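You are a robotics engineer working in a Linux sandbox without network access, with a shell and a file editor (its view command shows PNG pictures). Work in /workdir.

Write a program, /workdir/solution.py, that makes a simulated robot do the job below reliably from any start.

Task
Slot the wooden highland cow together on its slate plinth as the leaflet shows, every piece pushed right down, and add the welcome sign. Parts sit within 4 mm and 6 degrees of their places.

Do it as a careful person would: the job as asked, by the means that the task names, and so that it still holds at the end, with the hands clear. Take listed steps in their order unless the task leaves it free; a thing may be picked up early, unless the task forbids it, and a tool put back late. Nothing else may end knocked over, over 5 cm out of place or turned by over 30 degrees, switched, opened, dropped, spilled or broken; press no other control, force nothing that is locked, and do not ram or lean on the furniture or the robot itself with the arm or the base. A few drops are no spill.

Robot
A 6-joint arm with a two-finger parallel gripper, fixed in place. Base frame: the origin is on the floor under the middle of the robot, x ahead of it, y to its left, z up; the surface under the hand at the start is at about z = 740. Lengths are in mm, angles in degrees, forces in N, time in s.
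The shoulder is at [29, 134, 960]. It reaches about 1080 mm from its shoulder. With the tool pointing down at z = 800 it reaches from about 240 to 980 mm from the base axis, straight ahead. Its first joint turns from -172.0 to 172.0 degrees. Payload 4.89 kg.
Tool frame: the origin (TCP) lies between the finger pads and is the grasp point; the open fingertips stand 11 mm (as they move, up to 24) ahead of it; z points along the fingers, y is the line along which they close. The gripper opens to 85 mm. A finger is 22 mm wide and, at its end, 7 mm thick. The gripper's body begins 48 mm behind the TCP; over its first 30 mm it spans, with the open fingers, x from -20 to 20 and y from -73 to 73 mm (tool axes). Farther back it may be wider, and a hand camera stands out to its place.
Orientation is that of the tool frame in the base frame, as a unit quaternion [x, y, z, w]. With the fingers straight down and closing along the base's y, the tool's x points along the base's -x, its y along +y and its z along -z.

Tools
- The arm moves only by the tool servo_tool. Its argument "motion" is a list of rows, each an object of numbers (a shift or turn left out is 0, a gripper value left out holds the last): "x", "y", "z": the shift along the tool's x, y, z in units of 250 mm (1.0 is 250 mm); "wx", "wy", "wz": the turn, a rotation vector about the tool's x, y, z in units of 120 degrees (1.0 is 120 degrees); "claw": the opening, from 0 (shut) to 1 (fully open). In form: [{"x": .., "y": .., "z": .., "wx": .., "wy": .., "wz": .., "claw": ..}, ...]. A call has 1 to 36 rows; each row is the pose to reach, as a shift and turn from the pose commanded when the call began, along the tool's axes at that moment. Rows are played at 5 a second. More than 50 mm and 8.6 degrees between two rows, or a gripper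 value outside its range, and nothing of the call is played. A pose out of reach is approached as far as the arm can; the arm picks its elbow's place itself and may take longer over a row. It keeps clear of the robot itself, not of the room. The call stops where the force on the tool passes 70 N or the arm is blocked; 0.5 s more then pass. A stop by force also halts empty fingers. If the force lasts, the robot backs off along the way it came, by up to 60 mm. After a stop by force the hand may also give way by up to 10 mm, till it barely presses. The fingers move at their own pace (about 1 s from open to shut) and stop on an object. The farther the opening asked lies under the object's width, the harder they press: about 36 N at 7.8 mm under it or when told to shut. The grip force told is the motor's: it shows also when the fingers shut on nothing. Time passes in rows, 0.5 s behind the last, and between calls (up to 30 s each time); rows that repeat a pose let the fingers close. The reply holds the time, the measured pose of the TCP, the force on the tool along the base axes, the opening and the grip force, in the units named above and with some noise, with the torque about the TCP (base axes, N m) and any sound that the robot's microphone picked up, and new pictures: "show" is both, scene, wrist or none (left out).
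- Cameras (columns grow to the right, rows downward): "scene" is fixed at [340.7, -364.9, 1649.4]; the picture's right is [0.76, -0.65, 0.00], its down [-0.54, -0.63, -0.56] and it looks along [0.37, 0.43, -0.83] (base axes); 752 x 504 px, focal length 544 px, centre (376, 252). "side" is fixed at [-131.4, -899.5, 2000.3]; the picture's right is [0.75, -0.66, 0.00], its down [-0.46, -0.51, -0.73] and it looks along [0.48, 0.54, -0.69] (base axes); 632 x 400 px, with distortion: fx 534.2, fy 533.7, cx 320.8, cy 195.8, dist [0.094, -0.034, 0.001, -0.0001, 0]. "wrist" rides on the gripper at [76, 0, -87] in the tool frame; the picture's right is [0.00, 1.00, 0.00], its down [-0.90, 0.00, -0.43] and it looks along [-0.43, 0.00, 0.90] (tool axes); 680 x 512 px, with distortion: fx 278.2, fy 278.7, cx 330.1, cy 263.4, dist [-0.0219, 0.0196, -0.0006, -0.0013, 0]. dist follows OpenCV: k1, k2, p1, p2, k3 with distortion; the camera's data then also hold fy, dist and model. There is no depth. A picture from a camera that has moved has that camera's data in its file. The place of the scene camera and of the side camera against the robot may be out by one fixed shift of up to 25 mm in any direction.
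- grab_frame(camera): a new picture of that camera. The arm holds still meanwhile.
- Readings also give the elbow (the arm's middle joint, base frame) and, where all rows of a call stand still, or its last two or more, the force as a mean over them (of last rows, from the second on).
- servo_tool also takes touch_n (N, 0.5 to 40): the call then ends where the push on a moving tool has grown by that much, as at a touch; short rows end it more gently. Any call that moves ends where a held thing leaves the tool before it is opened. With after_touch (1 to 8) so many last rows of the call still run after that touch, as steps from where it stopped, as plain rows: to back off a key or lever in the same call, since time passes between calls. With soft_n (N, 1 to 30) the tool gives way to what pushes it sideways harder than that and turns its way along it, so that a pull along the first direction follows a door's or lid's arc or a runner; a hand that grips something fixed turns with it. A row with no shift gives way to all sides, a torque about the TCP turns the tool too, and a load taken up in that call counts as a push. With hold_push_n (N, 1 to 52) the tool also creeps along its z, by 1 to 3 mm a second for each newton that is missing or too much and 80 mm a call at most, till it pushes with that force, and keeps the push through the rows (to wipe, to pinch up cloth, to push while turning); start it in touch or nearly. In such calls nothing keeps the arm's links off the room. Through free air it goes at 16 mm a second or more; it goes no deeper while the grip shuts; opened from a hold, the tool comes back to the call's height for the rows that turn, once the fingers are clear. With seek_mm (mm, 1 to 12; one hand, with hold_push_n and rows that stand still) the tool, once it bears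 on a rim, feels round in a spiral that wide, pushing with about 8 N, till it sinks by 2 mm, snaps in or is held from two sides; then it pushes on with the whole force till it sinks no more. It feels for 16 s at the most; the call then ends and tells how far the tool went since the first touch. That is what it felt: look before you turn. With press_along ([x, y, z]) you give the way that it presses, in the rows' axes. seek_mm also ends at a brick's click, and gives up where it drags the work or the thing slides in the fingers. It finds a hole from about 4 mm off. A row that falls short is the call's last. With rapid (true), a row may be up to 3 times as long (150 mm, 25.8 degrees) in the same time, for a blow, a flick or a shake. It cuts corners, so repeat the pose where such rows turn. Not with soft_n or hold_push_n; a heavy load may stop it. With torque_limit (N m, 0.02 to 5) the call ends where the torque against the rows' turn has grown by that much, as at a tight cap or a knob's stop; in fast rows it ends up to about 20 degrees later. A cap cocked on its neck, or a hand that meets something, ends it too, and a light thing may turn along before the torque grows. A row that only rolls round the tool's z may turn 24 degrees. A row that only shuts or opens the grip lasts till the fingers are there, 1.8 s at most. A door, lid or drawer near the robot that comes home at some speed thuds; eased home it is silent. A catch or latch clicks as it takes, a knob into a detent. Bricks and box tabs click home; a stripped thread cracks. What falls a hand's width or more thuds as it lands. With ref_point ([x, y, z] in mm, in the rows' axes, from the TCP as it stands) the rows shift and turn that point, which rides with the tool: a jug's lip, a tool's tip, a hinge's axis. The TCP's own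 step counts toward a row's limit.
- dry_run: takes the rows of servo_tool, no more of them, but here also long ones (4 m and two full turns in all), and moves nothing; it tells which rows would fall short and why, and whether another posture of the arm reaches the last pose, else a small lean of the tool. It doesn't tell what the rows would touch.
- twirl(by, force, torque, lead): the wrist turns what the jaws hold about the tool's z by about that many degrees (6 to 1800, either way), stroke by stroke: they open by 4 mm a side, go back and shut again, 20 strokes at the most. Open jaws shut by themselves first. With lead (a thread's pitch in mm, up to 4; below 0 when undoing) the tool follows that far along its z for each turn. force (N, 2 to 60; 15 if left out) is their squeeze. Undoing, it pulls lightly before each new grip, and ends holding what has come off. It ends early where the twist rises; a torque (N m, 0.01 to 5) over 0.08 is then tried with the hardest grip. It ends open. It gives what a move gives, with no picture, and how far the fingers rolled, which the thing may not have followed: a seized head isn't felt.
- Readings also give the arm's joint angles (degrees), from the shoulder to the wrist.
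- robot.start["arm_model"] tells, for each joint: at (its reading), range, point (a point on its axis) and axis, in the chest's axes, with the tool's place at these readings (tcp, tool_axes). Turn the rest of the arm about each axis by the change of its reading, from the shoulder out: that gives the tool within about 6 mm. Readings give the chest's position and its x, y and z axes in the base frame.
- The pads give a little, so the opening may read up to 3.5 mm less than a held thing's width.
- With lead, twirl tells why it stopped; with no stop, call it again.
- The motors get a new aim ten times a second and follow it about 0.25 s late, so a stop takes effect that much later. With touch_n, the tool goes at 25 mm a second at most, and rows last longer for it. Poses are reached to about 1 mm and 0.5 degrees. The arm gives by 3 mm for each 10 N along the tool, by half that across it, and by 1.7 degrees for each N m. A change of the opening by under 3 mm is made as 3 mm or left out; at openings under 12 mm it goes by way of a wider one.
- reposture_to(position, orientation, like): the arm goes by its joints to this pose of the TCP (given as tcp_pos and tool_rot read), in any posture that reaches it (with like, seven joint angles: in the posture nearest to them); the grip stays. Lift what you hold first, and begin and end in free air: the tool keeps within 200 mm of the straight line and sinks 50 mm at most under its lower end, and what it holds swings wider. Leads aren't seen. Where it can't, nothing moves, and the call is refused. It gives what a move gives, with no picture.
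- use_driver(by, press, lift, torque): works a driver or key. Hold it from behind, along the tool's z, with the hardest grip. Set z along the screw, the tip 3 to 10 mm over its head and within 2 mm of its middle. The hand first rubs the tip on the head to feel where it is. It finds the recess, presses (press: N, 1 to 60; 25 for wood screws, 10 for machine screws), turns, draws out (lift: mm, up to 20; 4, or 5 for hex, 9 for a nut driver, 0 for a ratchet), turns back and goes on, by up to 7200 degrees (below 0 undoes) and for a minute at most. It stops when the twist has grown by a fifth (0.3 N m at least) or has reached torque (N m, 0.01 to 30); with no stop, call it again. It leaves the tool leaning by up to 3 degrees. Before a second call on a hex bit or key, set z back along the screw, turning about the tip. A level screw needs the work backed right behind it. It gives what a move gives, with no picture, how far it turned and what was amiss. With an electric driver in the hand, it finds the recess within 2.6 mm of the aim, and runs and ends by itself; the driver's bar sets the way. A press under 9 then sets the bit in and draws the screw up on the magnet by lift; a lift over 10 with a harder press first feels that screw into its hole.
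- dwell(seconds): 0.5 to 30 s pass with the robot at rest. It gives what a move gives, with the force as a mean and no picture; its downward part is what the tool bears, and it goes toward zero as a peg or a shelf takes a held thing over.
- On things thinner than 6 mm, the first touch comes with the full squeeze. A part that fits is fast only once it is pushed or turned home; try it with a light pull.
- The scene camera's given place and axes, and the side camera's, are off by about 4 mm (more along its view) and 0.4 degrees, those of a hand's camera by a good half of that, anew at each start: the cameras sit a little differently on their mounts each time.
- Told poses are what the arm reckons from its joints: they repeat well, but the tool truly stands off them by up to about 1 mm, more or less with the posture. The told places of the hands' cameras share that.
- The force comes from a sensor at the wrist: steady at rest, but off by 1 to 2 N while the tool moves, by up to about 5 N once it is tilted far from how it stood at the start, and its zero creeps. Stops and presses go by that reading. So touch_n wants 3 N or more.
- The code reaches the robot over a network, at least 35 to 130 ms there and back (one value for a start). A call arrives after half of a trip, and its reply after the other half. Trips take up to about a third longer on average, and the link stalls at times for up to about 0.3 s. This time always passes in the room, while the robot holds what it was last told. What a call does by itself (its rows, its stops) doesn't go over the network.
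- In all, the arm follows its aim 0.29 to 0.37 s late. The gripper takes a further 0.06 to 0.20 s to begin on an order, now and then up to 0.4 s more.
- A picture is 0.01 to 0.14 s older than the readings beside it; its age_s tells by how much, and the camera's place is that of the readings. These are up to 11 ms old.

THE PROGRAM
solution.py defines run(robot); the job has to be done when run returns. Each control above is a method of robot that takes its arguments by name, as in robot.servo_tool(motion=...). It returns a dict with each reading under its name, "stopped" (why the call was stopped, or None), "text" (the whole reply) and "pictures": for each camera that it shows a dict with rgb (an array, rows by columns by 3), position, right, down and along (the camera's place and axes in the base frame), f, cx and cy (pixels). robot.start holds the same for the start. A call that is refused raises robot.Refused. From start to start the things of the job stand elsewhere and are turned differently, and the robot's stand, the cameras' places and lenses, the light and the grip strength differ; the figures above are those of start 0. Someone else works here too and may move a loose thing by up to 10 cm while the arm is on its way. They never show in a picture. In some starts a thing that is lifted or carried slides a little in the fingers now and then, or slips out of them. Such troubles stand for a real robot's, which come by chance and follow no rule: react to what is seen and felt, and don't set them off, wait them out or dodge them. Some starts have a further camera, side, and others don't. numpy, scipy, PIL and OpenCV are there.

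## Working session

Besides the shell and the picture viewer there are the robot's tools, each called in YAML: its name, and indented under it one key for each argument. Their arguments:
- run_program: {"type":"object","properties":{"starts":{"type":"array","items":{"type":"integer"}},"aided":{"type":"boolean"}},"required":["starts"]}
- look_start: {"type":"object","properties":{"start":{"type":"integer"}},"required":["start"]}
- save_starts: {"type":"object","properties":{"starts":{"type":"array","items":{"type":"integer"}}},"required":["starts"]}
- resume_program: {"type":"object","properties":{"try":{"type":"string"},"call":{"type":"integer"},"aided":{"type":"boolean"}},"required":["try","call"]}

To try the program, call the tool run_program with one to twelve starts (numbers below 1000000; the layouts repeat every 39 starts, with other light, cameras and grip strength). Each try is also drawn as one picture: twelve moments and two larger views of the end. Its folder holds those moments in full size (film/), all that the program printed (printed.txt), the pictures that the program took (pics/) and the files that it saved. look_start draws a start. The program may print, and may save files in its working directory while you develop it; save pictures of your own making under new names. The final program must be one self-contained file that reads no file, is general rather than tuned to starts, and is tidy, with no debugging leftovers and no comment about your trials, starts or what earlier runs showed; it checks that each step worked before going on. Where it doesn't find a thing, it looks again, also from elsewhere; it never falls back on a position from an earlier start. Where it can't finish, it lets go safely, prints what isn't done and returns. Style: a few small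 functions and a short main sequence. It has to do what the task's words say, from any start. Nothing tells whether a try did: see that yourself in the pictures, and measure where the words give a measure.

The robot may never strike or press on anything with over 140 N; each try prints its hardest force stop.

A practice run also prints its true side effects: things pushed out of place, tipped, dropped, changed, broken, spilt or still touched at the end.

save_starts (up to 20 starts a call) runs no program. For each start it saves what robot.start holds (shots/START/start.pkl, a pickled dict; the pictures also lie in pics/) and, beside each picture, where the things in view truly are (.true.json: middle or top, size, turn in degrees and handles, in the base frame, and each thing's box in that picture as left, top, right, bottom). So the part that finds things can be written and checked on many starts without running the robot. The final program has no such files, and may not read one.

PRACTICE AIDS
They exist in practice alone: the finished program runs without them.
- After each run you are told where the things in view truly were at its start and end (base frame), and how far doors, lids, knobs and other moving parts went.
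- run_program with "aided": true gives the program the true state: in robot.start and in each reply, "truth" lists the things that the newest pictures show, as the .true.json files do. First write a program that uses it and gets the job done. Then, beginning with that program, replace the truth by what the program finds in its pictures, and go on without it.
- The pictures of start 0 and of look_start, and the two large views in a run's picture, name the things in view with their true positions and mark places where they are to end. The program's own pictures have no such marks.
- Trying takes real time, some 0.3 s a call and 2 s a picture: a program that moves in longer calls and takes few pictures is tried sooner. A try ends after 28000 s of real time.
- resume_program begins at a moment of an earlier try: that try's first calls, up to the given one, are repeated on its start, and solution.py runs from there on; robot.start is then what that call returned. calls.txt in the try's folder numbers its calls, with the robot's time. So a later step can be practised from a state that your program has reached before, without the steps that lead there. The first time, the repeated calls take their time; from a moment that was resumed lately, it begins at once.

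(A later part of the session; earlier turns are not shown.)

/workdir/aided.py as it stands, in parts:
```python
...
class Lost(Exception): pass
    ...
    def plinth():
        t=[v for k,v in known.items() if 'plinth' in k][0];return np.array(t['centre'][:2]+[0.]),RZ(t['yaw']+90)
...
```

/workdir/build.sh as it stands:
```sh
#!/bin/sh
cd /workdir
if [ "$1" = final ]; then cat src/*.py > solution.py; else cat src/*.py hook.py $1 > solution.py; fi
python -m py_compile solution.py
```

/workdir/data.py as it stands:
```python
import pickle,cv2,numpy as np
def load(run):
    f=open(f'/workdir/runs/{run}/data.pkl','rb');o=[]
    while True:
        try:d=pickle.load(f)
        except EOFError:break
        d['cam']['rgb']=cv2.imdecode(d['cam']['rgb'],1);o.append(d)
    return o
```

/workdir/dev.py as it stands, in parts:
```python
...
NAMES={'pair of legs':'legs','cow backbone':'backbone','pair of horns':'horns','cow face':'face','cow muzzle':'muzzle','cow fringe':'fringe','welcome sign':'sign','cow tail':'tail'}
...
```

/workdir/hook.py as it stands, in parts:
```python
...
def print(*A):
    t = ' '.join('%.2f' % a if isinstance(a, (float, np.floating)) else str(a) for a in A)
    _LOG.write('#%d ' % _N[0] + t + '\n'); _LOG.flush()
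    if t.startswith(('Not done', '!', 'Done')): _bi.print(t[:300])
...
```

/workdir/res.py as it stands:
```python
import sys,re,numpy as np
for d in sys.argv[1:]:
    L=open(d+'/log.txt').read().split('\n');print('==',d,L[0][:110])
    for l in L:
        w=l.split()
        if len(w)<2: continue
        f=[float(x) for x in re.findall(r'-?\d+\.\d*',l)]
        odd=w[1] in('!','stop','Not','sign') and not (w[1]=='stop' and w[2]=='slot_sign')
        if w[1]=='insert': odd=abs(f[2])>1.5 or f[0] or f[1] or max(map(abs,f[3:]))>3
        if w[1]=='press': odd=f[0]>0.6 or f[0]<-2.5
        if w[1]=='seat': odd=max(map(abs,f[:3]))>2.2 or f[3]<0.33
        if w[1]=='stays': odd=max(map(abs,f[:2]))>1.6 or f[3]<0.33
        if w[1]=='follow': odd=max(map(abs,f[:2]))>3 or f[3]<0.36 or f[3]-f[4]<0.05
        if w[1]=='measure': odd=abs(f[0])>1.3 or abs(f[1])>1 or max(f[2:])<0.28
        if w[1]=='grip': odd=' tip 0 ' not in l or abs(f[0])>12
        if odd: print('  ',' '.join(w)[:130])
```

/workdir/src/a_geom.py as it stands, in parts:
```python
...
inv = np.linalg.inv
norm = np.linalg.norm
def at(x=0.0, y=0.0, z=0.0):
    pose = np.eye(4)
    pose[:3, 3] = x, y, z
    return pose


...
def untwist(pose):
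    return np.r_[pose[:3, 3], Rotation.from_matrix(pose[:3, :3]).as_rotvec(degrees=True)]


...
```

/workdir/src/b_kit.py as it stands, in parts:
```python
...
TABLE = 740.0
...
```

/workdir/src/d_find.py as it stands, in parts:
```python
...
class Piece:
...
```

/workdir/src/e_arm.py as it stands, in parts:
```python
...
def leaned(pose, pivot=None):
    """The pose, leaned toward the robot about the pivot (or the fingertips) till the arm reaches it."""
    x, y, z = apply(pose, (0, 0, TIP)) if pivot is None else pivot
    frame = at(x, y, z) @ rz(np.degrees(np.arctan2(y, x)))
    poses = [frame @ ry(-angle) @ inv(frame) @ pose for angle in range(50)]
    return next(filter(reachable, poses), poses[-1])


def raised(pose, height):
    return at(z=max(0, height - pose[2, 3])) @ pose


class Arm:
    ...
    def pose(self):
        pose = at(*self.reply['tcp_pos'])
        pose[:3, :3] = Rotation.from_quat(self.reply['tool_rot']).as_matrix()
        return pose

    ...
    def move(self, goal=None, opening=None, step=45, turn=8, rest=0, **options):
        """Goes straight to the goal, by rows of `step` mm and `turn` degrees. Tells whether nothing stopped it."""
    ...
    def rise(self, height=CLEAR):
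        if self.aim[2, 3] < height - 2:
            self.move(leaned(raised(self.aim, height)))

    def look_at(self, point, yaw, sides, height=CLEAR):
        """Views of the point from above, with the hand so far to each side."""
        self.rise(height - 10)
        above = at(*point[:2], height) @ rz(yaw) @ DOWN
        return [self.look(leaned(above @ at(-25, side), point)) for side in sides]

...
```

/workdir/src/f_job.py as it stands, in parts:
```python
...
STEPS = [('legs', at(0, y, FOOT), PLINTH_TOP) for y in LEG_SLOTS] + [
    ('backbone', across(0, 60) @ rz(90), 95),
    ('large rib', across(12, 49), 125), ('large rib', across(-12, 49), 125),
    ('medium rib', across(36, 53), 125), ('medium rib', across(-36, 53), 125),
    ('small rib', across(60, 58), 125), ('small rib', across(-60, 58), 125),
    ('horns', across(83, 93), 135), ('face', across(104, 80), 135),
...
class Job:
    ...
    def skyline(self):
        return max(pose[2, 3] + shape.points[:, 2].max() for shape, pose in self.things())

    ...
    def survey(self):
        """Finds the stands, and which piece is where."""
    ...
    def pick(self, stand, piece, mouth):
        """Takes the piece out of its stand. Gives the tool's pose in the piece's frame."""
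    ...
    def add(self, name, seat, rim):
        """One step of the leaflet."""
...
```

```bash
cd /workdir; python res.py runs/020_start4[0-9] runs/020_start5*  | cut -c1-150
```

```text
== runs/020_start40 #12 plinth [839.36  -0.84] -0.08 mount [ 0.23  0.76  4.84  0.03 -0.21 -0.11]
   #277 grip sign tip 25 tilt -0.00 6.80
   #283 sign slid 2.61 True
   #286 sign touch [-57.3 -0.37 19.58] [-1.4, -0.3, 2.7]
   #287 sign wedge [-58.02 0.64 17.2 ] [1.2, 0.5, 5.8]
   #295 sign press -0.08 [-1.8, -1.1, 5.7]
== runs/020_start41 #11 plinth [890.07 -99.18] -0.02 mount [ 0.97  0.26  0.02 -0.13 -0.07 -0.05]
   #56 grip backbone tip -10 tilt -0.00 5.90
   #277 grip sign tip 22 tilt -0.00 6.40
   #283 sign slid 2.19 True
   #286 sign touch [-57.03 0.15 19.69] [-1.6, -1.6, 0.9]
   #287 sign wedge [-58.68 -0.02 16.38] [1.2, -1.7, 1.9]
   #295 sign press -0.68 [-3.5, -2.7, 1.0]
== runs/020_start42 #11 plinth [789.68  -0.52] 0.30 mount [-0.86  1.84 -2.51 -0.03 -0.09 -0.03]
   #76 ! the large rib is not in the hand [709.5 373.9 867.5]
   #77 stop rise [709.6, 373.9, 885.9] 0.00 [-0.2, 0.8, -0.8] stopped in row 1: the held thing left the tool; the commanded pose is
   #84 measure large rib [-1.37 5.25] [0.47 0.43 0.23 0.17 0.15]
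   #93 stop lower [790.5, 1.8, 894.8] 5.90 [-0.7, -0.2, 0.8] stopped in row 30: the force on the tool changed by as much as was ask
   #94 insert large rib [0. 0.] 4.00 [-1.6, -0.5, 7.8]
   #97 stop lower [789.9, 3.5, 894.7] 5.90 [-0.3, -0.2, 1.6] stopped in row 30: the force on the tool changed by as much as was ask
   #98 insert large rib [0. 1.5] 3.90 [-1.6, 0.0, 8.5]
   #101 insert large rib [ 0. -1.5] 4.00 [-0.5, 0.3, 6.6]
   #104 stop lower [793.0, 1.2, 947.8] 5.90 [-0.5, 0.2, 0.9] stopped in row 14: the force on the tool changed by as much as was ask
   #105 insert large rib [3.5 0. ] 57.00 [-0.7, 0.5, 8.0]
   #108 stop lower [785.8, 1.9, 947.9] 5.90 [-0.5, 0.0, 1.0] stopped in row 14: the force on the tool changed by as much as was ask
   #109 insert large rib [-3.5 0. ] 57.00 [-0.7, 0.3, 8.5]
   #112 stop lower [789.5, 4.9, 917.9] 5.90 [0.3, 0.2, 1.6] stopped in row 24: the force on the tool changed by as much as was ask
   #113 insert large rib [0. 3.5] 27.00 [-0.6, 0.1, 8.3]
   #116 stop lower [789.3, -1.7, 917.7] 5.90 [-0.4, 0.2, 1.2] stopped in row 24: the force on the tool changed by as much as was ask
   #117 insert large rib [ 0. -3.5] 26.90 [-0.6, 0.0, 8.8]
   #120 stop lower [796.4, 1.5, 947.7] 5.90 [0.7, -0.6, 1.4] stopped in row 13: the force on the tool changed by as much as was ask
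   #121 insert large rib [7. 0.] 56.90 [0.0, -0.7, 8.1]
   #124 stop lower [783.3, 1.1, 953.8] 5.90 [-0.7, 0.2, 1.3] stopped in row 12: the force on the tool changed by as much as was ask
   #125 insert large rib [-7. 0.] 63.00 [-0.8, 0.1, 8.2]
   #128 stop lower [789.9, 1.1, 901.0] 5.90 [0.0, 1.0, 0.9] stopped in row 30: the force on the tool changed by as much as was ask
   #149 stop lower [790.4, -22.8, 952.4] 5.90 [0.1, 0.0, 1.1] stopped in row 12: the force on the tool changed by as much as was ask
   #150 insert large rib [0. 0.] 61.50 [-0.8, -0.1, 8.1]
   #153 stop lower [789.9, -21.4, 952.4] 5.90 [0.4, -0.2, 0.9] stopped in row 12: the force on the tool changed by as much as was ask
   #154 insert large rib [0. 1.5] 61.50 [-0.4, -0.7, 8.0]
   #157 stop lower [789.9, -22.9, 952.3] 5.90 [0.3, 0.3, 0.5] stopped in row 12: the force on the tool changed by as much as was ask
   #158 insert large rib [ 0. -1.5] 61.50 [-0.3, 0.4, 7.8]
   #161 stop lower [793.1, -21.9, 952.4] 5.90 [-0.4, -0.4, 1.1] stopped in row 12: the force on the tool changed by as much as was as
   #162 insert large rib [3.5 0. ] 61.50 [-0.9, -0.4, 8.5]
   #165 stop lower [786.0, -22.5, 899.3] 5.90 [0.6, 0.2, 1.2] stopped in row 30: the force on the tool changed by as much as was ask
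   #166 insert large rib [-3.5 0. ] 8.50 [-0.6, 0.1, 8.6]
   #169 stop lower [786.0, -18.9, 922.4] 5.90 [0.3, 0.2, 1.3] stopped in row 21: the force on the tool changed by as much as was ask
   #170 insert large rib [-3.5 3.5] 31.60 [-0.6, 0.4, 8.0]
   #173 stop lower [786.5, -26.6, 922.4] 5.90 [0.5, 0.4, 0.9] stopped in row 23: the force on the tool changed by as much as was ask
   #174 insert large rib [-3.5 -3.5] 31.60 [-0.3, -0.1, 8.1]
   #177 stop lower [792.7, -22.5, 952.3] 5.90 [-0.2, -0.3, 1.0] stopped in row 12: the force on the tool changed by as much as was as
   #178 insert large rib [3.5 0. ] 61.50 [-0.6, 0.0, 8.4]
   #181 stop lower [779.4, -23.0, 952.3] 5.90 [-0.3, 0.1, 0.4] stopped in row 12: the force on the tool changed by as much as was ask
   #182 insert large rib [-10.5 0. ] 61.50 [-1.1, 0.1, 8.0]
   #185 stop lower [786.6, -22.3, 899.3] 5.90 [0.1, -0.3, 1.2] stopped in row 30: the force on the tool changed by as much as was ask
   #246 stop lower [773.5, 50.0, 921.7] 5.90 [-0.4, 0.1, 2.1] stopped in row 16: the force on the tool changed by as much as was ask
   #247 insert small rib [0. 0.] 43.20 [0.1, 0.5, 8.1]
   #250 stop lower [773.3, 50.6, 921.9] 5.90 [-0.3, 0.0, 1.7] stopped in row 16: the force on the tool changed by as much as was ask
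   #251 insert small rib [0. 1.5] 43.00 [0.3, 0.2, 7.6]
   #254 stop lower [773.1, 48.4, 921.6] 5.90 [-0.4, 0.5, 3.2] stopped in row 15: the force on the tool changed by as much as was ask
   #255 insert small rib [ 0. -1.5] 43.10 [-0.8, 0.4, 8.3]
   #258 insert small rib [3.5 0. ] 0.30 [-1.0, 0.1, 1.5]
   #379 sign slid -0.20 True
   #382 sign touch [-57.13 -0.17 18.78] [-1.1, -0.7, 1.0]
   #383 sign wedge [-57.88 -0.29 16.72] [3.0, -0.9, 3.1]
   #391 sign press -0.08 [-1.7, -2.3, 1.5]
== runs/020_start43 #12 plinth [838.91  52.25] 0.30 mount [2.75 2.01 5.61 0.1  0.16 0.02]
   #57 grip backbone tip -6 tilt -0.00 5.90
   #275 stays sign's holder [ 4.5 -0.16 -0.13] 0.52
   #288 sign slid -0.18 True
   #291 sign touch [-57.1 -0.14 17.42] [1.4, -0.8, 0.1]
   #292 sign wedge [-57.43 0.03 17.72] [6.1, -0.3, 1.5]
   #300 sign press 0.32 [1.0, -0.7, 0.2]
== runs/020_start44 #11 plinth [ 790.07 -100.73] 0.05 mount [ 1.89  1.36 -4.27 -0.18  0.3   0.1 ]
   #28 stop lower [790.4, -63.1, 848.6] 6.10 [0.1, 0.5, 1.4] stopped in row 9: the force on the tool changed by as much as was aske
   #29 insert legs [0. 0.] 14.40 [-0.7, 0.7, 7.6]
   #32 insert legs [0. 1.5] 0.40 [0.7, -0.6, 0.8]
   #280 grip sign tip 10 tilt -0.00 6.10
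   #286 sign slid 1.69 True
   #289 sign touch [-57.34 -0.37 18.96] [0.4, -0.7, 1.1]
   #290 sign wedge [-58.14 0.19 16.29] [2.7, -0.1, 1.1]
   #298 sign press -0.08 [0.2, -0.5, 0.4]
== runs/020_start45 #11 plinth [840.8  -98.88] -0.20 mount [-0.04  0.3  -1.29 -0.07 -0.15 -0.08]
   #28 stop lower [841.0, -61.0, 839.5] 6.10 [0.3, 0.4, 1.3] stopped in row 11: the force on the tool changed by as much as was ask
   #29 insert legs [0. 0.] 5.40 [0.3, -0.7, 7.5]
   #45 stop lower [840.7, -157.1, 846.2] 6.10 [-0.1, 0.0, -0.5] stopped in row 10: the force on the tool changed by as much as was as
   #59 grip backbone tip -18 tilt -0.00 6.10
   #280 grip sign tip 10 tilt -0.00 6.10
   #286 sign slid 1.63 True
   #289 sign touch [-57.42 -0.12 19.03] [-0.8, 1.0, 0.1]
   #290 sign wedge [-58.5 -0.56 16.16] [1.7, 1.7, 1.0]
   #298 sign press 0.02 [-0.8, 2.0, -0.9]
== runs/020_start46 #11 plinth [ 840.19 -100.84] -0.15 mount [ 3.4  -0.39 -1.7   0.05  0.19  0.03]
   #44 stop lower [840.9, -158.9, 851.1] 6.00 [0.5, -0.1, 0.4] stopped in row 9: the force on the tool changed by as much as was aske
   #45 insert legs [0. 0.] 16.80 [1.2, 0.9, 5.4]
   #48 stop lower [840.0, -157.7, 850.1] 6.00 [-0.1, -0.8, 0.6] stopped in row 9: the force on the tool changed by as much as was ask
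   #49 insert legs [0. 1.5] 15.60 [0.6, -0.6, 5.6]
   #52 stop lower [839.5, -160.4, 856.7] 6.00 [0.4, -1.6, 0.8] stopped in row 7: the force on the tool changed by as much as was aske
   #53 insert legs [ 0. -1.5] 22.40 [-1.6, -1.1, 8.1]
   #56 stop lower [844.6, -159.1, 848.6] 6.00 [-0.1, -0.8, 0.4] stopped in row 9: the force on the tool changed by as much as was ask
   #57 insert legs [3.5 0. ] 13.50 [1.3, -0.4, 5.2]
   #60 stop lower [836.1, -159.1, 848.0] 6.00 [1.3, 0.0, 0.6] stopped in row 10: the force on the tool changed by as much as was ask
   #61 insert legs [-3.5 0. ] 13.50 [1.5, 0.0, 5.5]
   #64 stop lower [839.7, -155.5, 858.2] 6.00 [0.2, -0.2, 1.5] stopped in row 6: the force on the tool changed by as much as was aske
   #65 insert legs [0. 3.5] 24.00 [-1.3, 0.2, 8.8]
   #68 stop lower [839.9, -162.5, 858.3] 6.00 [0.5, -0.2, 1.2] stopped in row 6: the force on the tool changed by as much as was aske
   #69 insert legs [ 0. -3.5] 24.10 [-1.6, 0.2, 8.3]
   #72 stop lower [848.0, -158.4, 844.8] 6.00 [-0.1, -1.4, 0.4] stopped in row 11: the force on the tool changed by as much as was as
   #73 insert legs [7. 0.] 10.50 [1.3, -0.2, 7.2]
   #76 stop lower [833.4, -158.6, 846.7] 6.00 [0.7, 0.0, -0.3] stopped in row 10: the force on the tool changed by as much as was ask
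   #77 insert legs [-7. 0.] 11.60 [1.1, 0.1, 5.4]
   #80 stop lower [840.8, -158.6, 845.0] 6.00 [0.6, -0.8, 0.4] stopped in row 11: the force on the tool changed by as much as was ask
   #86 seat legs [1.95 0.52 2.67] 0.15
   #97 stop lower [840.0, -110.9, 889.1] 6.00 [0.8, 0.4, 0.7] stopped in row 13: the force on the tool changed by as much as was ask
   #98 insert backbone [0. 0.] 24.50 [0.8, 2.0, 7.1]
   #101 stop lower [839.4, -110.6, 891.9] 6.00 [0.7, 0.8, 0.3] stopped in row 12: the force on the tool changed by as much as was ask
   #102 insert backbone [0. 1.5] 27.30 [-0.3, 2.6, 6.9]
   #105 stop lower [841.6, -111.0, 895.4] 6.00 [-0.2, -0.4, 0.7] stopped in row 11: the force on the tool changed by as much as was a
   #106 insert backbone [ 0. -1.5] 31.00 [0.1, -0.6, 6.8]
   #109 stop lower [840.1, -107.2, 895.3] 6.00 [0.4, -0.6, 0.2] stopped in row 11: the force on the tool changed by as much as was as
   #110 insert backbone [3.5 0. ] 31.00 [-0.8, -0.4, 7.6]
   #113 stop lower [839.7, -114.2, 897.1] 6.00 [0.7, -0.5, 0.2] stopped in row 10: the force on the tool changed by as much as was as
   #114 insert backbone [-3.5 0. ] 32.80 [-0.6, -0.2, 7.6]
   #117 stop lower [836.6, -111.7, 894.9] 6.00 [0.7, -0.6, 1.9] stopped in row 11: the force on the tool changed by as much as was as
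   #118 insert backbone [0. 3.5] 30.70 [0.5, -0.8, 8.2]
   #121 stop lower [844.2, -111.3, 894.9] 6.00 [0.8, -0.6, 1.0] stopped in row 11: the force on the tool changed by as much as was as
   #122 insert backbone [ 0. -3.5] 30.60 [0.4, -1.0, 7.0]
   #125 stop lower [840.5, -103.5, 891.2] 6.00 [1.0, -0.1, 0.9] stopped in row 12: the force on the tool changed by as much as was as
   #126 insert backbone [7. 0.] 27.00 [0.1, -0.7, 7.5]
   #129 stop lower [840.0, -118.3, 895.9] 6.00 [0.7, -0.3, 0.3] stopped in row 10: the force on the tool changed by as much as was as
   #130 insert backbone [-7. 0.] 31.60 [0.0, -0.3, 6.9]
   #133 stop lower [840.2, -110.9, 894.1] 6.00 [0.8, -0.5, 0.9] stopped in row 11: the force on the tool changed by as much as was as
   #134 ! the backbone does not go into its slot [ 840.1 -110.6 893.9]
   #134 Not done, as the backbone does not go into its slot: backbone, large rib, large rib, medium rib, medium rib, small rib, small
== runs/020_start47 #12 plinth [840.41   0.81] 0.01 mount [ 0.96  0.69  3.49 -0.14  0.13  0.07]
   #29 stop lower [841.0, 39.0, 848.5] 6.00 [-0.6, 0.5, 0.2] stopped in row 9: the force on the tool changed by as much as was aske
   #30 insert legs [0. 0.] 14.20 [-2.8, 0.0, 7.8]
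   #33 stop lower [841.0, 39.7, 848.3] 6.00 [0.5, 0.2, 0.4] stopped in row 9: the force on the tool changed by as much as was aske
   #34 insert legs [0. 1.5] 14.10 [-1.0, 0.3, 7.1]
   #37 insert legs [ 0. -1.5] 0.40 [-0.4, 0.2, 0.9]
   #65 grip backbone tip -15 tilt -0.00 6.00
   #150 stop lower [840.2, -45.3, 901.6] 4.50 [-0.4, 0.8, 1.0] stopped in row 27: the force on the tool changed by as much as was ask
   #151 insert medium rib [0. 0.] 10.70 [-1.2, 0.7, 7.5]
   #154 stop lower [840.3, -44.4, 901.5] 4.50 [0.0, 0.6, 1.2] stopped in row 27: the force on the tool changed by as much as was ask
   #155 insert medium rib [0. 1.5] 10.60 [-1.9, 0.1, 8.3]
   #158 stop lower [840.3, -46.8, 901.5] 4.50 [-0.8, 0.2, 1.0] stopped in row 27: the force on the tool changed by as much as was ask
   #159 insert medium rib [ 0. -1.5] 10.60 [-1.4, 0.5, 7.9]
   #162 stop lower [843.9, -45.2, 950.3] 4.50 [0.5, 0.6, 1.3] stopped in row 10: the force on the tool changed by as much as was ask
   #163 insert medium rib [3.5 0. ] 59.50 [0.0, 0.8, 7.4]
   #166 stop lower [837.2, -45.7, 950.3] 4.50 [0.1, 0.8, 1.2] stopped in row 10: the force on the tool changed by as much as was ask
   #167 insert medium rib [-3.5 0. ] 59.40 [-0.5, 0.7, 7.8]
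   #170 stop lower [840.4, -41.8, 924.2] 4.80 [-0.3, 0.9, 1.2] stopped in row 19: the force on the tool changed by as much as was ask
   #171 insert medium rib [0. 3.5] 33.40 [-0.9, 0.8, 7.6]
   #174 stop lower [840.8, -49.2, 923.9] 0.00 [-0.4, 0.8, -0.3] stopped in row 19: the force on the tool changed by as much as was as
   #176 stop lower [840.6, -48.8, 902.5] 0.00 [-0.2, 0.8, 1.6] stopped in row 10: the force on the tool changed by as much as was ask
   #177 ! the medium rib is not in the hand [840.7 -48.5 902.3]
   #185 measure medium rib [ 0.67 -5.35] [0.14 0.17 0.13 0.11 0.11]
   #185 ! the medium rib is not in its slot [ 802.8 -183.2 955.4]
   #193 measure medium rib [-4.02 -5.45] [0.14 0.16 0.12 0.11 0.11]
   #193 ! the medium rib is not in its slot [ 802.7 -182.2 955. ]
   #199 Not done, as the medium rib is lost: medium rib, small rib, small rib, horns, face, muzzle, fringe, sign, tail
== runs/020_start48 #12 plinth [889.56  50.67] -0.22 mount [-1.06  1.26 -3.46  0.06  0.12  0.07]
   #57 grip backbone tip -16 tilt -0.00 6.00
   #278 grip sign tip 1 tilt -0.00 6.00
   #284 sign slid -0.63 True
   #287 sign touch [-56.92 0.27 19.35] [0.3, -0.9, -0.1]
   #288 sign wedge [-58.15 -0.53 16.02] [1.9, -0.2, 0.8]
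   #296 sign press -0.68 [1.1, 1.3, -0.6]
== runs/020_start49 #11 plinth [939.29  50.19] 0.28 mount [-2.66  2.94 -3.5   0.09 -0.11 -0.16]
   #14 follow rack [-0.56 -0.16 0.04] 0.45 0.40
   #56 grip backbone tip -22 tilt -0.00 6.00
   #210 seat horns [0.45 0.35 2.64] 0.64
   #277 grip sign tip 20 tilt -0.00 6.50
   #283 sign slid 2.66 True
   #286 sign touch [-56.88 0.49 18.74] [0.1, 0.3, -0.1]
   #287 sign wedge [-58.6 0.63 18.1 ] [2.1, 0.6, 5.2]
   #295 sign press -0.08 [0.3, 0.2, 0.7]
   #300 seat sign [-0.32 -0.59 2.37] 0.62
== runs/020_start50 #11 plinth [789.06  50.38] 0.12 mount [-0.66  2.96 -4.15  0.02 -0.    0.01]
   #44 stop lower [789.1, -7.8, 846.2] 5.90 [-0.4, 0.2, -0.4] stopped in row 10: the force on the tool changed by as much as was ask
   #235 stays rack [-3.2 0.28 0.13] 0.67
   #278 grip sign tip 7 tilt -0.00 5.90
   #284 sign slid 1.09 True
   #287 sign touch [-57.08 0.03 16.07] [0.4, 1.4, 0.2]
   #288 sign wedge [-57.38 0.02 16.02] [5.6, 2.1, -0.7]
   #296 sign press 0.02 [-0.1, 2.7, -0.4]
== runs/020_start51 #11 plinth [ 790.7  -100.44] -0.19 mount [ 1.65 -0.48 -3.91 -0.42  0.27  0.09]
   #44 stop lower [790.1, -158.1, 846.8] 6.10 [-0.5, 0.0, -0.4] stopped in row 10: the force on the tool changed by as much as was as
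   #62 insert backbone [0. 0.] 2.30 [-2.1, -0.2, 5.0]
   #138 ! the medium rib is not in the hand [ 737.9 -375.3 859.5]
   #139 stop rise [737.9, -375.4, 881.7] 0.00 [0.2, -0.4, -0.2] stopped in row 1: the held thing left the tool; the commanded pose is
   #224 seat horns [0.03 0.07 2.48] 0.63
   #291 grip sign tip 5 tilt -0.00 6.10
   #297 sign slid 1.79 True
   #300 sign touch [-56.7 -0.25 19.03] [-0.1, 0.4, 0.3]
   #301 sign wedge [-59.19 0.07 15.83] [1.6, 1.1, 0.7]
   #309 sign press -0.58 [0.4, 2.0, 0.4]
   #314 seat sign [-0.25 -0.84 2.3 ] 0.62
```

```bash
cd /workdir
cat > x.py <<'E'


def run(robot):
    job = Job(robot); arm = job.arm
    job.survey()
    rng = np.random.default_rng(int(abs(job.plinth.pose[0, 3] * 1000)))
    drops = 0
    for name, seat, rim in STEPS:
        if name == 'legs' and rng.random() < .85 or name == 'backbone' and rng.random() < .8 or name not in ('legs', 'backbone') and rng.random() < .4:
            try: job.add(name, seat, rim)
            except Trouble as t:
                print('! gave up', t)
                if arm.holds: return
            continue
        goal = job.plinth.pose @ seat
        stand, piece = min(((s, p) for s in job.stands[1:] for p in s.pieces if p.name == name), key=lambda pair: norm((pair[0].pose @ pair[1].local - goal)[:3, 3]))
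        try: hand = job.pick(stand, piece, raised(goal, TABLE + rim + 20))
        except Trouble as t:
            print('! no pick', t); arm.rise(); continue
        over = leaned(raised(goal, job.skyline() + 15) @ hand)
        u = rng.random()
        if u < .4:
            arm.move(at(z=rng.uniform(.1, 1) * (over[2, 3] - arm.aim[2, 3])) @ arm.aim); arm.move(opening=9.5, rest=2); how = 'rise'
        else:
            arm.rise(over[2, 3]); way = untwist(inv(arm.aim) @ over); n = int(np.ceil(max(norm(way[:3]) / 45, norm(way[3:]) / 8))); k = rng.integers(0, n)
            rows = [dict(zip(('x', 'y', 'z', 'wx', 'wy', 'wz'), (way * min(1, (i + 1) / n) / np.repeat((250, 120), 3)).tolist()), claw=0 if i < k else 14 / 85) for i in range(k + 3)]
            arm.reply = robot.servo_tool(motion=rows); arm.aim = arm.pose; how = 'traverse %d/%d' % (k, n)
        spot = arm.pose[:3, 3]
        print('drop', name, how, spot)
        first = _N[0]
        for yaw in -50, 0, 50:
            arm.look_at((*spot[:2], 760), yaw, (-110, 110) if yaw else (110, 0, -110), 980)
        _pk.dump(dict(first=first, last=_N[0], name=name, how=how, spot=spot, home=stand.pose @ piece.local, seat=goal, stands=[(s.name, s.pose, [(p.name, p.local) for p in s.pieces]) for s in job.stands]), _DR); _DR.flush()
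        drops += 1
        if name in ('legs', 'backbone') and name == 'backbone': break
        if name == 'legs': STEPS[2:] = []
_DR = open('drops.pkl', 'wb')
E
./build.sh x.py
```

```text
(no output)
```

run_program:
  starts: [40,41,43,44,45,48,49,50]
  aided: true

```text
start 40: the program ran to its end; ended at 130 s after 52 calls; force stops 0; side effects: none; picture: runs/021_start40/film.png
truly, at the start (base frame, mm): large rib middle [799.0, 393.0, 794.0], turned -28.0 degrees; pair of legs middle [782.0, 363.0, 790.0], turned -28.0 degrees; cow face middle [766.0, 333.0, 780.0], turned -28.0 degrees; small rib middle [750.0, 304.0, 783.0], turned -28.0 degrees; cow muzzle middle [734.0, 274.0, 767.0], turned -28.0 degrees; medium rib middle [718.0, 244.0, 789.0], turned -28.0 degrees; cow tail middle [791.0, -203.0, 778.0], turned -24.0 degrees; medium rib middle [778.0, -234.0, 789.0], turned -24.0 degrees; pair of horns middle [764.0, -265.0, 783.0], turned -24.0 degrees; pair of legs middle [750.0, -296.0, 790.0], turned -24.0 degrees; small rib middle [736.0, -327.0, 783.0], turned -24.0 degrees; cow fringe middle [722.0, -358.0, 769.0], turned -24.0 degrees; large rib middle [708.0, -389.0, 794.0], turned -24.0 degrees; cow backbone middle [912.0, 302.0, 783.0], turned -101.0 degrees; welcome sign middle [990.0, -285.0, 765.0], turned -72.0 degrees; slotted holder middle [758.0, 319.0, 749.0], turned -118.0 degrees
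truly, at the end (base frame, mm): large rib middle [798.0, 393.0, 794.0], turned -28.0 degrees; pair of legs middle [789.0, 174.0, 761.0], turned -11.0 degrees; cow face middle [766.0, 333.0, 780.0], turned -28.0 degrees; small rib middle [750.0, 303.0, 783.0], turned -28.0 degrees; cow muzzle middle [734.0, 273.0, 767.0], turned -28.0 degrees; medium rib middle [718.0, 243.0, 789.0], turned -28.0 degrees; cow tail middle [791.0, -203.0, 778.0], turned -24.0 degrees; medium rib middle [778.0, -234.0, 789.0], turned -24.0 degrees; pair of horns middle [764.0, -265.0, 783.0], turned -24.0 degrees; pair of legs middle [842.0, -337.0, 773.0], turned 156.0 degrees; small rib middle [736.0, -327.0, 783.0], turned -24.0 degrees; cow fringe middle [722.0, -358.0, 769.0], turned -24.0 degrees; large rib middle [708.0, -389.0, 794.0], turned -24.0 degrees; cow backbone middle [912.0, 302.0, 783.0], turned -101.0 degrees; welcome sign middle [990.0, -285.0, 765.0], turned -72.0 degrees; slotted holder middle [750.0, -296.0, 749.0], turned -114.0 degrees

start 41: the program ran to its end; ended at 124 s after 50 calls; force stops 0; side effects: none; picture: runs/021_start41/film.png
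truly, at the start (base frame, mm): large rib middle [860.0, 287.0, 794.0], turned -6.0 degrees; pair of legs middle [856.0, 253.0, 790.0], turned -6.0 degrees; cow face middle [853.0, 219.0, 780.0], turned -6.0 degrees; small rib middle [850.0, 185.0, 783.0], turned -6.0 degrees; cow muzzle middle [846.0, 151.0, 767.0], turned -6.0 degrees; medium rib middle [843.0, 117.0, 789.0], turned -6.0 degrees; cow tail middle [783.0, -290.0, 778.0], turned 15.0 degrees; medium rib middle [792.0, -323.0, 789.0], turned 15.0 degrees; pair of horns middle [801.0, -356.0, 783.0], turned 15.0 degrees; pair of legs middle [810.0, -389.0, 790.0], turned 15.0 degrees; small rib middle [819.0, -422.0, 783.0], turned 15.0 degrees; cow fringe middle [828.0, -454.0, 769.0], turned 15.0 degrees; large rib middle [837.0, -487.0, 794.0], turned 15.0 degrees; cow backbone middle [980.0, 260.0, 783.0], turned -89.0 degrees; welcome sign middle [968.0, -345.0, 765.0], turned -83.0 degrees
truly, at the end (base frame, mm): large rib middle [860.0, 287.0, 794.0], turned -6.0 degrees; pair of legs middle [854.0, 254.0, 791.0], turned -6.0 degrees; cow face middle [853.0, 219.0, 780.0], turned -6.0 degrees; small rib middle [850.0, 185.0, 783.0], turned -6.0 degrees; cow muzzle middle [846.0, 151.0, 767.0], turned -6.0 degrees; medium rib middle [843.0, 118.0, 789.0], turned -6.0 degrees; cow tail middle [783.0, -290.0, 778.0], turned 15.0 degrees; medium rib middle [792.0, -323.0, 789.0], turned 15.0 degrees; pair of horns middle [801.0, -356.0, 783.0], turned 15.0 degrees; pair of legs middle [890.0, -158.0, 791.0], turned 0.0 degrees; small rib middle [819.0, -421.0, 783.0], turned 15.0 degrees; cow fringe middle [828.0, -454.0, 769.0], turned 15.0 degrees; large rib middle [837.0, -487.0, 794.0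], turned 15.0 degrees; cow backbone middle [980.0, 260.0, 783.0], turned -89.0 degrees; welcome sign middle [968.0, -345.0, 765.0], turned -83.0 degrees; slate plinth middle [890.0, -100.0, 750.0], turned -90.0 degrees

start 43: the program ran to its end; ended at 652 s after 323 calls; force stops 0; side effects: none; picture: runs/021_start43/film.png
truly, at the start (base frame, mm): large rib middle [827.0, 434.0, 794.0], turned -36.0 degrees; pair of legs middle [807.0, 406.0, 790.0], turned -36.0 degrees; cow face middle [787.0, 379.0, 780.0], turned -36.0 degrees; small rib middle [767.0, 351.0, 783.0], turned -36.0 degrees; cow muzzle middle [747.0, 323.0, 767.0], turned -36.0 degrees; medium rib middle [727.0, 296.0, 789.0], turned -36.0 degrees; cow tail middle [729.0, -148.0, 778.0], turned -6.0 degrees; medium rib middle [725.0, -182.0, 789.0], turned -6.0 degrees; pair of horns middle [721.0, -216.0, 783.0], turned -6.0 degrees; pair of legs middle [718.0, -249.0, 790.0], turned -6.0 degrees; small rib middle [714.0, -283.0, 783.0], turned -6.0 degrees; cow fringe middle [710.0, -317.0, 769.0], turned -6.0 degrees; large rib middle [706.0, -351.0, 794.0], turned -6.0 degrees; cow backbone middle [959.0, 272.0, 783.0], turned -86.0 degrees; welcome sign middle [901.0, -267.0, 765.0], turned -99.0 degrees; slotted holder middle [718.0, -249.0, 749.0], turned -96.0 degrees
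truly, at the end (base frame, mm): large rib middle [926.0, 307.0, 758.0], turned 129.0 degrees; pair of legs middle [840.0, 88.0, 790.0], turned 0.0 degrees; cow face middle [786.0, 379.0, 780.0], turned -36.0 degrees; small rib middle [840.0, 100.0, 835.0], turned 0.0 degrees; cow muzzle middle [805.0, 177.0, 763.0], turned 97.0 degrees; medium rib middle [890.0, 168.0, 763.0], turned -113.0 degrees; cow tail middle [841.0, -44.0, 838.0], turned 1.0 degrees; medium rib middle [840.0, -244.0, 743.0], turned 164.0 degrees; pair of horns middle [772.0, -166.0, 761.0], turned 36.0 degrees; pair of legs middle [840.0, -8.0, 790.0], turned 0.0 degrees; small rib middle [841.0, -20.0, 835.0], turned 0.0 degrees; cow fringe middle [839.0, 165.0, 869.0], turned 0.0 degrees; large rib middle [840.0, 28.0, 837.0], turned 0.0 degrees; cow backbone middle [840.0, 71.0, 837.0], turned -90.0 degrees; welcome sign middle [784.0, 50.0, 765.0], turned -90.0 degrees; slate plinth middle [840.0, 50.0, 750.0], turned -90.0 degrees

start 44: the program ran to its end; ended at 130 s after 56 calls; force stops 0; side effects: none; picture: runs/021_start44/film.png
truly, at the start (base frame, mm): large rib middle [739.0, 299.0, 794.0], turned -14.0 degrees; pair of legs middle [731.0, 266.0, 790.0], turned -14.0 degrees; cow face middle [723.0, 233.0, 780.0], turned -14.0 degrees; small rib middle [714.0, 200.0, 783.0], turned -14.0 degrees; cow muzzle middle [706.0, 167.0, 767.0], turned -14.0 degrees; medium rib middle [697.0, 134.0, 789.0], turned -14.0 degrees; cow tail middle [655.0, -278.0, 778.0], turned 20.0 degrees; medium rib middle [667.0, -310.0, 789.0], turned 20.0 degrees; pair of horns middle [678.0, -342.0, 783.0], turned 20.0 degrees; pair of legs middle [689.0,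 -374.0, 790.0], turned 20.0 degrees; small rib middle [701.0, -406.0, 783.0], turned 20.0 degrees; cow fringe middle [712.0, -438.0, 769.0], turned 20.0 degrees; large rib middle [724.0, -470.0, 794.0], turned 20.0 degrees; cow backbone middle [859.0, 244.0, 783.0], turned -104.0 degrees; welcome sign middle [958.0, -320.0, 765.0], turned -114.0 degrees; slotted holder middle [689.0, -374.0, 749.0], turned -70.0 degrees
truly, at the end (base frame, mm): large rib middle [739.0, 298.0, 794.0], turned -14.0 degrees; pair of legs middle [728.0, 264.0, 791.0], turned -14.0 degrees; cow face middle [722.0, 232.0, 780.0], turned -14.0 degrees; small rib middle [714.0, 199.0, 783.0], turned -14.0 degrees; cow muzzle middle [706.0, 166.0, 767.0], turned -14.0 degrees; medium rib middle [697.0, 133.0, 789.0], turned -14.0 degrees; cow tail middle [655.0, -278.0, 778.0], turned 20.0 degrees; medium rib middle [667.0, -310.0, 789.0], turned 20.0 degrees; pair of horns middle [678.0, -342.0, 783.0], turned 20.0 degrees; pair of legs middle [790.0, -62.0, 791.0], turned 0.0 degrees; small rib middle [701.0, -407.0, 783.0], turned 20.0 degrees; large rib middle [724.0, -471.0, 794.0], turned 20.0 degrees; cow backbone middle [859.0, 244.0, 783.0], turned -104.0 degrees; welcome sign middle [958.0, -320.0, 765.0], turned -114.0 degrees; slotted holder middle [718.0, 215.0, 749.0], turned -104.0 degrees; grooved holder middle [850.0, 209.0, 749.0], turned -104.0 degrees

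start 45: the program ran to its end; ended at 635 s after 296 calls; force stops 0; side effects: cow rib on the floor; picture: runs/021_start45/film.png
truly, at the start (base frame, mm): large rib middle [756.0, 311.0, 794.0], turned -19.0 degrees; pair of legs middle [744.0, 279.0, 790.0], turned -19.0 degrees; cow face middle [733.0, 247.0, 780.0], turned -19.0 degrees; small rib middle [722.0, 215.0, 783.0], turned -19.0 degrees; cow muzzle middle [710.0, 183.0, 767.0], turned -19.0 degrees; medium rib middle [699.0, 151.0, 789.0], turned -19.0 degrees; cow tail middle [679.0, -306.0, 778.0], turned 28.0 degrees; medium rib middle [695.0, -337.0, 789.0], turned 28.0 degrees; pair of horns middle [710.0, -367.0, 783.0], turned 28.0 degrees; pair of legs middle [726.0, -397.0, 790.0], turned 28.0 degrees; small rib middle [742.0, -427.0, 783.0], turned 28.0 degrees; cow fringe middle [758.0, -457.0, 769.0], turned 28.0 degrees; large rib middle [774.0, -487.0, 794.0], turned 28.0 degrees; cow backbone middle [1022.0, 209.0, 783.0], turned -100.0 degrees; welcome sign middle [890.0, -414.0, 765.0], turned -86.0 degrees
truly, at the end (base frame, mm): large rib middle [319.0, 45.0, 3.0], turned 48.0 degrees; pair of legs middle [840.0, -158.0, 790.0], turned 0.0 degrees; cow face middle [734.0, 249.0, 780.0], turned -19.0 degrees; small rib middle [839.0, -50.0, 835.0], turned -1.0 degrees; cow muzzle middle [811.0, 23.0, 763.0], turned -24.0 degrees; medium rib middle [721.0, 37.0, 743.0], turned -16.0 degrees; cow tail middle [801.0, -193.0, 763.0], turned 3.0 degrees; medium rib middle [687.0, -339.0, 789.0], turned 27.0 degrees; pair of horns middle [710.0, -366.0, 783.0], turned 28.0 degrees; pair of legs middle [840.0, -62.0, 790.0], turned 0.0 degrees; small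 rib middle [840.0, -170.0, 835.0], turned -5.0 degrees; cow fringe middle [843.0, -443.0, 743.0], turned 165.0 degrees; large rib middle [839.0, -98.0, 837.0], turned 0.0 degrees; cow backbone middle [839.0, -79.0, 837.0], turned -90.0 degrees; welcome sign middle [902.0, -435.0, 761.0], turned 174.0 degrees; slate plinth middle [840.0, -100.0, 750.0], turned -90.0 degrees
! the large rib is not in the hand [ 774.9 -486.   867.6]
! no pick the fingers did not get round the horns

start 48: the program ran to its end; ended at 613 s after 299 calls; force stops 0; side effects: cow rib on the floor; cow rib on the floor; picture: runs/021_start48/film.png
truly, at the start (base frame, mm): large rib middle [770.0, 448.0, 794.0], turned -8.0 degrees; pair of legs middle [765.0, 414.0, 790.0], turned -8.0 degrees; cow face middle [760.0, 380.0, 780.0], turned -8.0 degrees; small rib middle [755.0, 347.0, 783.0], turned -8.0 degrees; cow muzzle middle [750.0, 313.0, 767.0], turned -8.0 degrees; medium rib middle [745.0, 279.0, 789.0], turned -8.0 degrees; cow tail middle [816.0, -187.0, 778.0], turned -11.0 degrees; medium rib middle [810.0, -220.0, 789.0], turned -11.0 degrees; pair of horns middle [804.0, -254.0, 783.0], turned -11.0 degrees; pair of legs middle [798.0, -287.0, 790.0], turned -11.0 degrees; small rib middle [791.0, -320.0, 783.0], turned -11.0 degrees; cow fringe middle [785.0, -354.0, 769.0], turned -11.0 degrees; large rib middle [779.0, -387.0, 794.0], turned -11.0 degrees; cow backbone middle [949.0, 382.0, 783.0], turned -61.0 degrees; welcome sign middle [959.0, -216.0, 765.0], turned -129.0 degrees
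truly, at the end (base frame, mm): large rib middle [890.0, 52.0, 837.0], turned -4.0 degrees; pair of legs middle [890.0, 88.0, 790.0], turned 0.0 degrees; cow face middle [890.0, 144.0, 854.0], turned 0.0 degrees; small rib middle [891.0, 100.0, 835.0], turned -1.0 degrees; cow muzzle middle [891.0, 186.0, 831.0], turned 0.0 degrees; medium rib middle [731.0, 289.0, 41.0], turned 176.0 degrees; cow tail middle [881.0, -197.0, 766.0], turned 169.0 degrees; medium rib middle [879.0, -139.0, 753.0], turned 7.0 degrees; pair of horns middle [890.0, 123.0, 871.0], turned 0.0 degrees; pair of legs middle [890.0, -8.0, 790.0], turned 0.0 degrees; small rib middle [858.0, -71.0, 763.0], turned 10.0 degrees; cow fringe middle [779.0, -350.0, 769.0], turned -11.0 degrees; large rib middle [-720.0, 473.0, 3.0], turned -23.0 degrees; cow backbone middle [890.0, 71.0, 837.0], turned -90.0 degrees; welcome sign middle [834.0, 50.0, 765.0], turned -90.0 degrees; slate plinth middle [890.0, 50.0, 750.0], turned -90.0 degrees

start 49: the program ran to its end; ended at 620 s after 304 calls; force stops 0; side effects: cow rib on the floor; picture: runs/021_start49/film.png
truly, at the start (base frame, mm): large rib middle [880.0, 401.0, 794.0], turned 11.0 degrees; pair of legs middle [886.0, 368.0, 790.0], turned 11.0 degrees; cow face middle [893.0, 335.0, 780.0], turned 11.0 degrees; small rib middle [899.0, 301.0, 783.0], turned 11.0 degrees; cow muzzle middle [906.0, 268.0, 767.0], turned 11.0 degrees; medium rib middle [912.0, 235.0, 789.0], turned 11.0 degrees; cow tail middle [822.0, -148.0, 778.0], turned 26.0 degrees; medium rib middle [837.0, -178.0, 789.0], turned 26.0 degrees; pair of horns middle [852.0, -209.0, 783.0], turned 26.0 degrees; pair of legs middle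 [866.0, -239.0, 790.0], turned 26.0 degrees; small rib middle [881.0, -270.0, 783.0], turned 26.0 degrees; cow fringe middle [896.0, -301.0, 769.0], turned 26.0 degrees; large rib middle [911.0, -331.0, 794.0], turned 26.0 degrees; cow backbone middle [1008.0, 325.0, 783.0], turned -84.0 degrees; welcome sign middle [1029.0, -195.0, 765.0], turned -96.0 degrees
truly, at the end (base frame, mm): large rib middle [815.0, 69.0, 743.0], turned -164.0 degrees; pair of legs middle [940.0, 88.0, 790.0], turned 0.0 degrees; cow face middle [939.0, 144.0, 854.0], turned 0.0 degrees; small rib middle [173.0, 177.0, 35.0], turned -46.0 degrees; cow muzzle middle [771.0, 215.0, 743.0], turned 40.0 degrees; medium rib middle [940.0, 76.0, 836.0], turned 0.0 degrees; cow tail middle [941.0, -44.0, 838.0], turned 1.0 degrees; medium rib middle [940.0, 4.0, 836.0], turned 0.0 degrees; pair of horns middle [901.0, -178.0, 789.0], turned 24.0 degrees; pair of legs middle [940.0, -8.0, 790.0], turned 0.0 degrees; small rib middle [941.0, -20.0, 835.0], turned 0.0 degrees; cow fringe middle [884.0, -261.0, 761.0], turned 23.0 degrees; large rib middle [940.0, 28.0, 837.0], turned 1.0 degrees; cow backbone middle [940.0, 71.0, 837.0], turned -90.0 degrees; welcome sign middle [884.0, 50.0, 765.0], turned -90.0 degrees; slate plinth middle [940.0, 50.0, 750.0], turned -90.0 degrees

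start 50: the program ran to its end; ended at 626 s after 299 calls; force stops 0; side effects: cow rib on the floor; picture: runs/021_start50/film.png
truly, at the start (base frame, mm): large rib middle [750.0, 473.0, 794.0], turned -23.0 degrees; pair of legs middle [737.0, 441.0, 790.0], turned -23.0 degrees; cow face middle [723.0, 410.0, 780.0], turned -23.0 degrees; small rib middle [710.0, 379.0, 783.0], turned -23.0 degrees; cow muzzle middle [697.0, 348.0, 767.0], turned -23.0 degrees; medium rib middle [683.0, 316.0, 789.0], turned -23.0 degrees; cow tail middle [719.0, -185.0, 778.0], turned 10.0 degrees; medium rib middle [724.0, -218.0, 789.0], turned 10.0 degrees; pair of horns middle [730.0, -252.0, 783.0], turned 10.0 degrees; pair of legs middle [736.0, -285.0, 790.0], turned 10.0 degrees; small rib middle [741.0, -319.0, 783.0], turned 10.0 degrees; cow fringe middle [747.0, -352.0, 769.0], turned 10.0 degrees; large rib middle [753.0, -386.0, 794.0], turned 10.0 degrees; cow backbone middle [881.0, 323.0, 783.0], turned -92.0 degrees; welcome sign middle [940.0, -203.0, 765.0], turned -56.0 degrees; slotted holder middle [736.0, -285.0, 749.0], turned -80.0 degrees
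truly, at the end (base frame, mm): large rib middle [742.0, 251.0, 754.0], turned 94.0 degrees; pair of legs middle [790.0, 88.0, 790.0], turned 0.0 degrees; cow face middle [789.0, 144.0, 854.0], turned 0.0 degrees; small rib middle [260.0, 641.0, 3.0], turned -32.0 degrees; cow muzzle middle [725.0, 202.0, 749.0], turned 29.0 degrees; medium rib middle [790.0, 76.0, 836.0], turned 0.0 degrees; cow tail middle [777.0, -62.0, 792.0], turned 0.0 degrees; medium rib middle [791.0, 4.0, 836.0], turned 0.0 degrees; pair of horns middle [790.0, 123.0, 871.0], turned 0.0 degrees; pair of legs middle [790.0, -8.0, 790.0], turned 0.0 degrees; small rib middle [707.0, -324.0, 783.0], turned 10.0 degrees; cow fringe middle [746.0, -352.0, 769.0], turned 10.0 degrees; large rib middle [790.0, 28.0, 837.0], turned 0.0 degrees; cow backbone middle [790.0, 71.0, 837.0], turned -90.0 degrees; welcome sign middle [734.0, 50.0, 765.0], turned -90.0 degrees; slate plinth middle [790.0, 50.0, 750.0], turned -90.0 degrees
```

```bash
cd /workdir && cat > drops.py <<'E'
from dev import *
def cases(runs):
    for run in runs:
        D=data.load(run); f=open(f'runs/{run}/drops.pkl','rb')
        while True:
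            try: d=pickle.load(f)
            except EOFError: break
            V=[v for v in D if d['first']<v['call']<=d['last']]
            known=[(n,s[1]@l) for s in d['stands'] for n,l in s[2]]
            T={}
            for v in V:
                for t in v['truth']:
                    if NAMES.get(t['name'],t['name'])==d['name']: T[tuple(t['centre'])]=t
            T=[t for t in T.values() if not any(n==d['name'] and norm(p[:2,3]-t['centre'][:2])<8 for n,p in known)]
            d['truth']=min(T,key=lambda t:norm(np.array(t['centre'][:2])-d['spot'][:2])) if T else None
            d['views']=V; d['run']=run
            yield d
def job_of(d):
    class R: start=dict(tcp_pos=[0,0,0],tool_rot=[0,1,0,0])
    job=Job(R)
    for s,(n,pose,ps) in zip(job.stands,d['stands']): s.pose=pose; s.pieces=[Piece(a,b) for a,b in ps]
    return job
RUNS=['021_start%d'%s for s in (40,41,43,44,45,48,49,50)]
if __name__=='__main__':
    for i,d in enumerate(cases(RUNS)):
        t=d['truth']; print(i,d['run'][-2:],d['name'],d['how'],np.int32(d['spot']),t and (np.int32(np.array(t['centre'])-(*d['spot'][:2],740)),t['yaw'],t['tilt'],t['foot_top_z']))
E
python drops.py
```

```text
0 40 legs traverse 3/8 [825 119 945] (array([-36,  55,  21], dtype=int32), -11.0, 77, [740.0, 782.0])
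1 40 legs rise [ 749 -296  941] (array([ 92, -40,  33], dtype=int32), 156.0, 95, [734.0, 811.0])
2 41 legs rise [856 253 910] (array([-2,  0, 51], dtype=int32), -6.0, 1, [746.0, 835.0])
3 43 large rib traverse 0/9 [828 308 985] (array([97, -1, 18], dtype=int32), 129.0, 104, [735.0, 782.0])
4 43 medium rib traverse 0/6 [782 187 989] (array([107, -19,  23], dtype=int32), -113.0, 90, [760.0, 766.0])
5 43 medium rib rise [ 724 -179  900] (array([115, -64,   3], dtype=int32), 164.0, 90, [740.0, 746.0])
6 43 horns traverse 1/8 [779 -45 960] (array([  -7, -120,   21], dtype=int32), 36.0, 90, [758.0, 764.0])
7 43 face rise [784 380 907] (array([ 1, -1, 40], dtype=int32), -36.0, 0, [746.0, 814.0])
8 43 muzzle traverse 3/5 [820 188 950] (array([-15, -11,  23], dtype=int32), 97.0, 90, [760.0, 766.0])
9 44 legs rise [731 264 887] (array([-3,  0, 51], dtype=int32), -14.0, 1, [746.0, 835.0])
10 45 large rib traverse 8/10 [ 840 -121  995] (array([-521,  166, -737], dtype=int32), 48.0, 90, [0.0, 6.0])
11 45 medium rib traverse 1/6 [793   2 989] (array([-72,  34,   3], dtype=int32), -16.0, 90, [740.0, 746.0])
12 45 medium rib rise [ 694 -335  949] (array([-7, -3, 49], dtype=int32), 28.0, 0, [746.0, 832.0])
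13 45 face rise [733 247 917] (array([ 0,  0, 40], dtype=int32), -19.0, 0, [746.0, 814.0])
14 45 muzzle traverse 4/5 [824  37 950] (array([-13, -14,  23], dtype=int32), -24.0, 90, [760.0, 766.0])
15 45 fringe rise [ 759 -455  936] (array([85, 11,  3], dtype=int32), 164.0, 90, [740.0, 746.0])
16 45 sign traverse 2/8 [ 820 -254  949] (array([  81, -180,   21], dtype=int32), 174.0, 90, [758.0, 764.0])
17 45 tail traverse 3/5 [ 840 -192  970] (array([-39,   0,  23], dtype=int32), 3.0, 90, [760.0, 766.0])
18 48 large rib traverse 9/10 [889  27 997] (array([-1609,   446,  -737], dtype=int32), -23.0, 90, [0.0, 6.0])
19 48 medium rib rise [744 280 905] (array([ -13,    8, -699], dtype=int32), 176.0, 94, [-3.0, 86.0])
20 48 medium rib traverse 4/6 [889   4 988] (array([ -10, -143,   13], dtype=int32), 9.0, 76, [740.0, 766.0])
21 48 small rib traverse 5/7 [873 -19 977] (array([-15, -51,  23], dtype=int32), 10.0, 90, [760.0, 766.0])
22 48 fringe rise [ 784 -350  914] (array([-5,  0, 29], dtype=int32), -11.0, 0, [746.0, 793.0])
23 48 tail traverse 0/4 [871 -79 987] (array([   9, -117,   26], dtype=int32), 169.0, 113, [731.0, 800.0])
24 49 large rib traverse 7/8 [937  51 984] (array([-122,   17,    3], dtype=int32), -164.0, 90, [740.0, 746.0])
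25 49 small rib rise [882 298 935] (array([-709, -121, -705], dtype=int32), -46.0, 21, [0.0, 71.0])
26 49 horns traverse 0/8 [883 -83 961] (array([ 17, -94,  49], dtype=int32), 25.0, 67, [713.0, 865.0])
27 49 muzzle rise [888 264 907] (array([-117,  -49,    3], dtype=int32), 40.0, 90, [740.0, 746.0])
28 49 fringe traverse 0/11 [ 905 -173  957] (array([-20, -87,  21], dtype=int32), 23.0, 90, [758.0, 764.0])
29 50 large rib traverse 7/10 [788  51 985] (array([-46, 199,  14], dtype=int32), 94.0, 90, [740.0, 767.0])
30 50 small rib rise [693 386 966] (array([-433,  255, -737], dtype=int32), -32.0, 90, [0.0, 6.0])
31 50 small rib rise [ 723 -321  893] (array([-15,  -3,  43], dtype=int32), 10.0, 0, [746.0, 820.0])
32 50 muzzle traverse 2/5 [771 187 967] (array([-46,  14,   9], dtype=int32), 29.0, 103, [738.0, 759.0])
33 50 fringe rise [ 746 -351  961] (array([ 0,  0, 29], dtype=int32), 10.0, 0, [746.0, 793.0])
34 50 tail traverse 3/4 [789 -43 986] (array([-12, -18,  52], dtype=int32), 0.0, 8, [760.0, 824.0])
```

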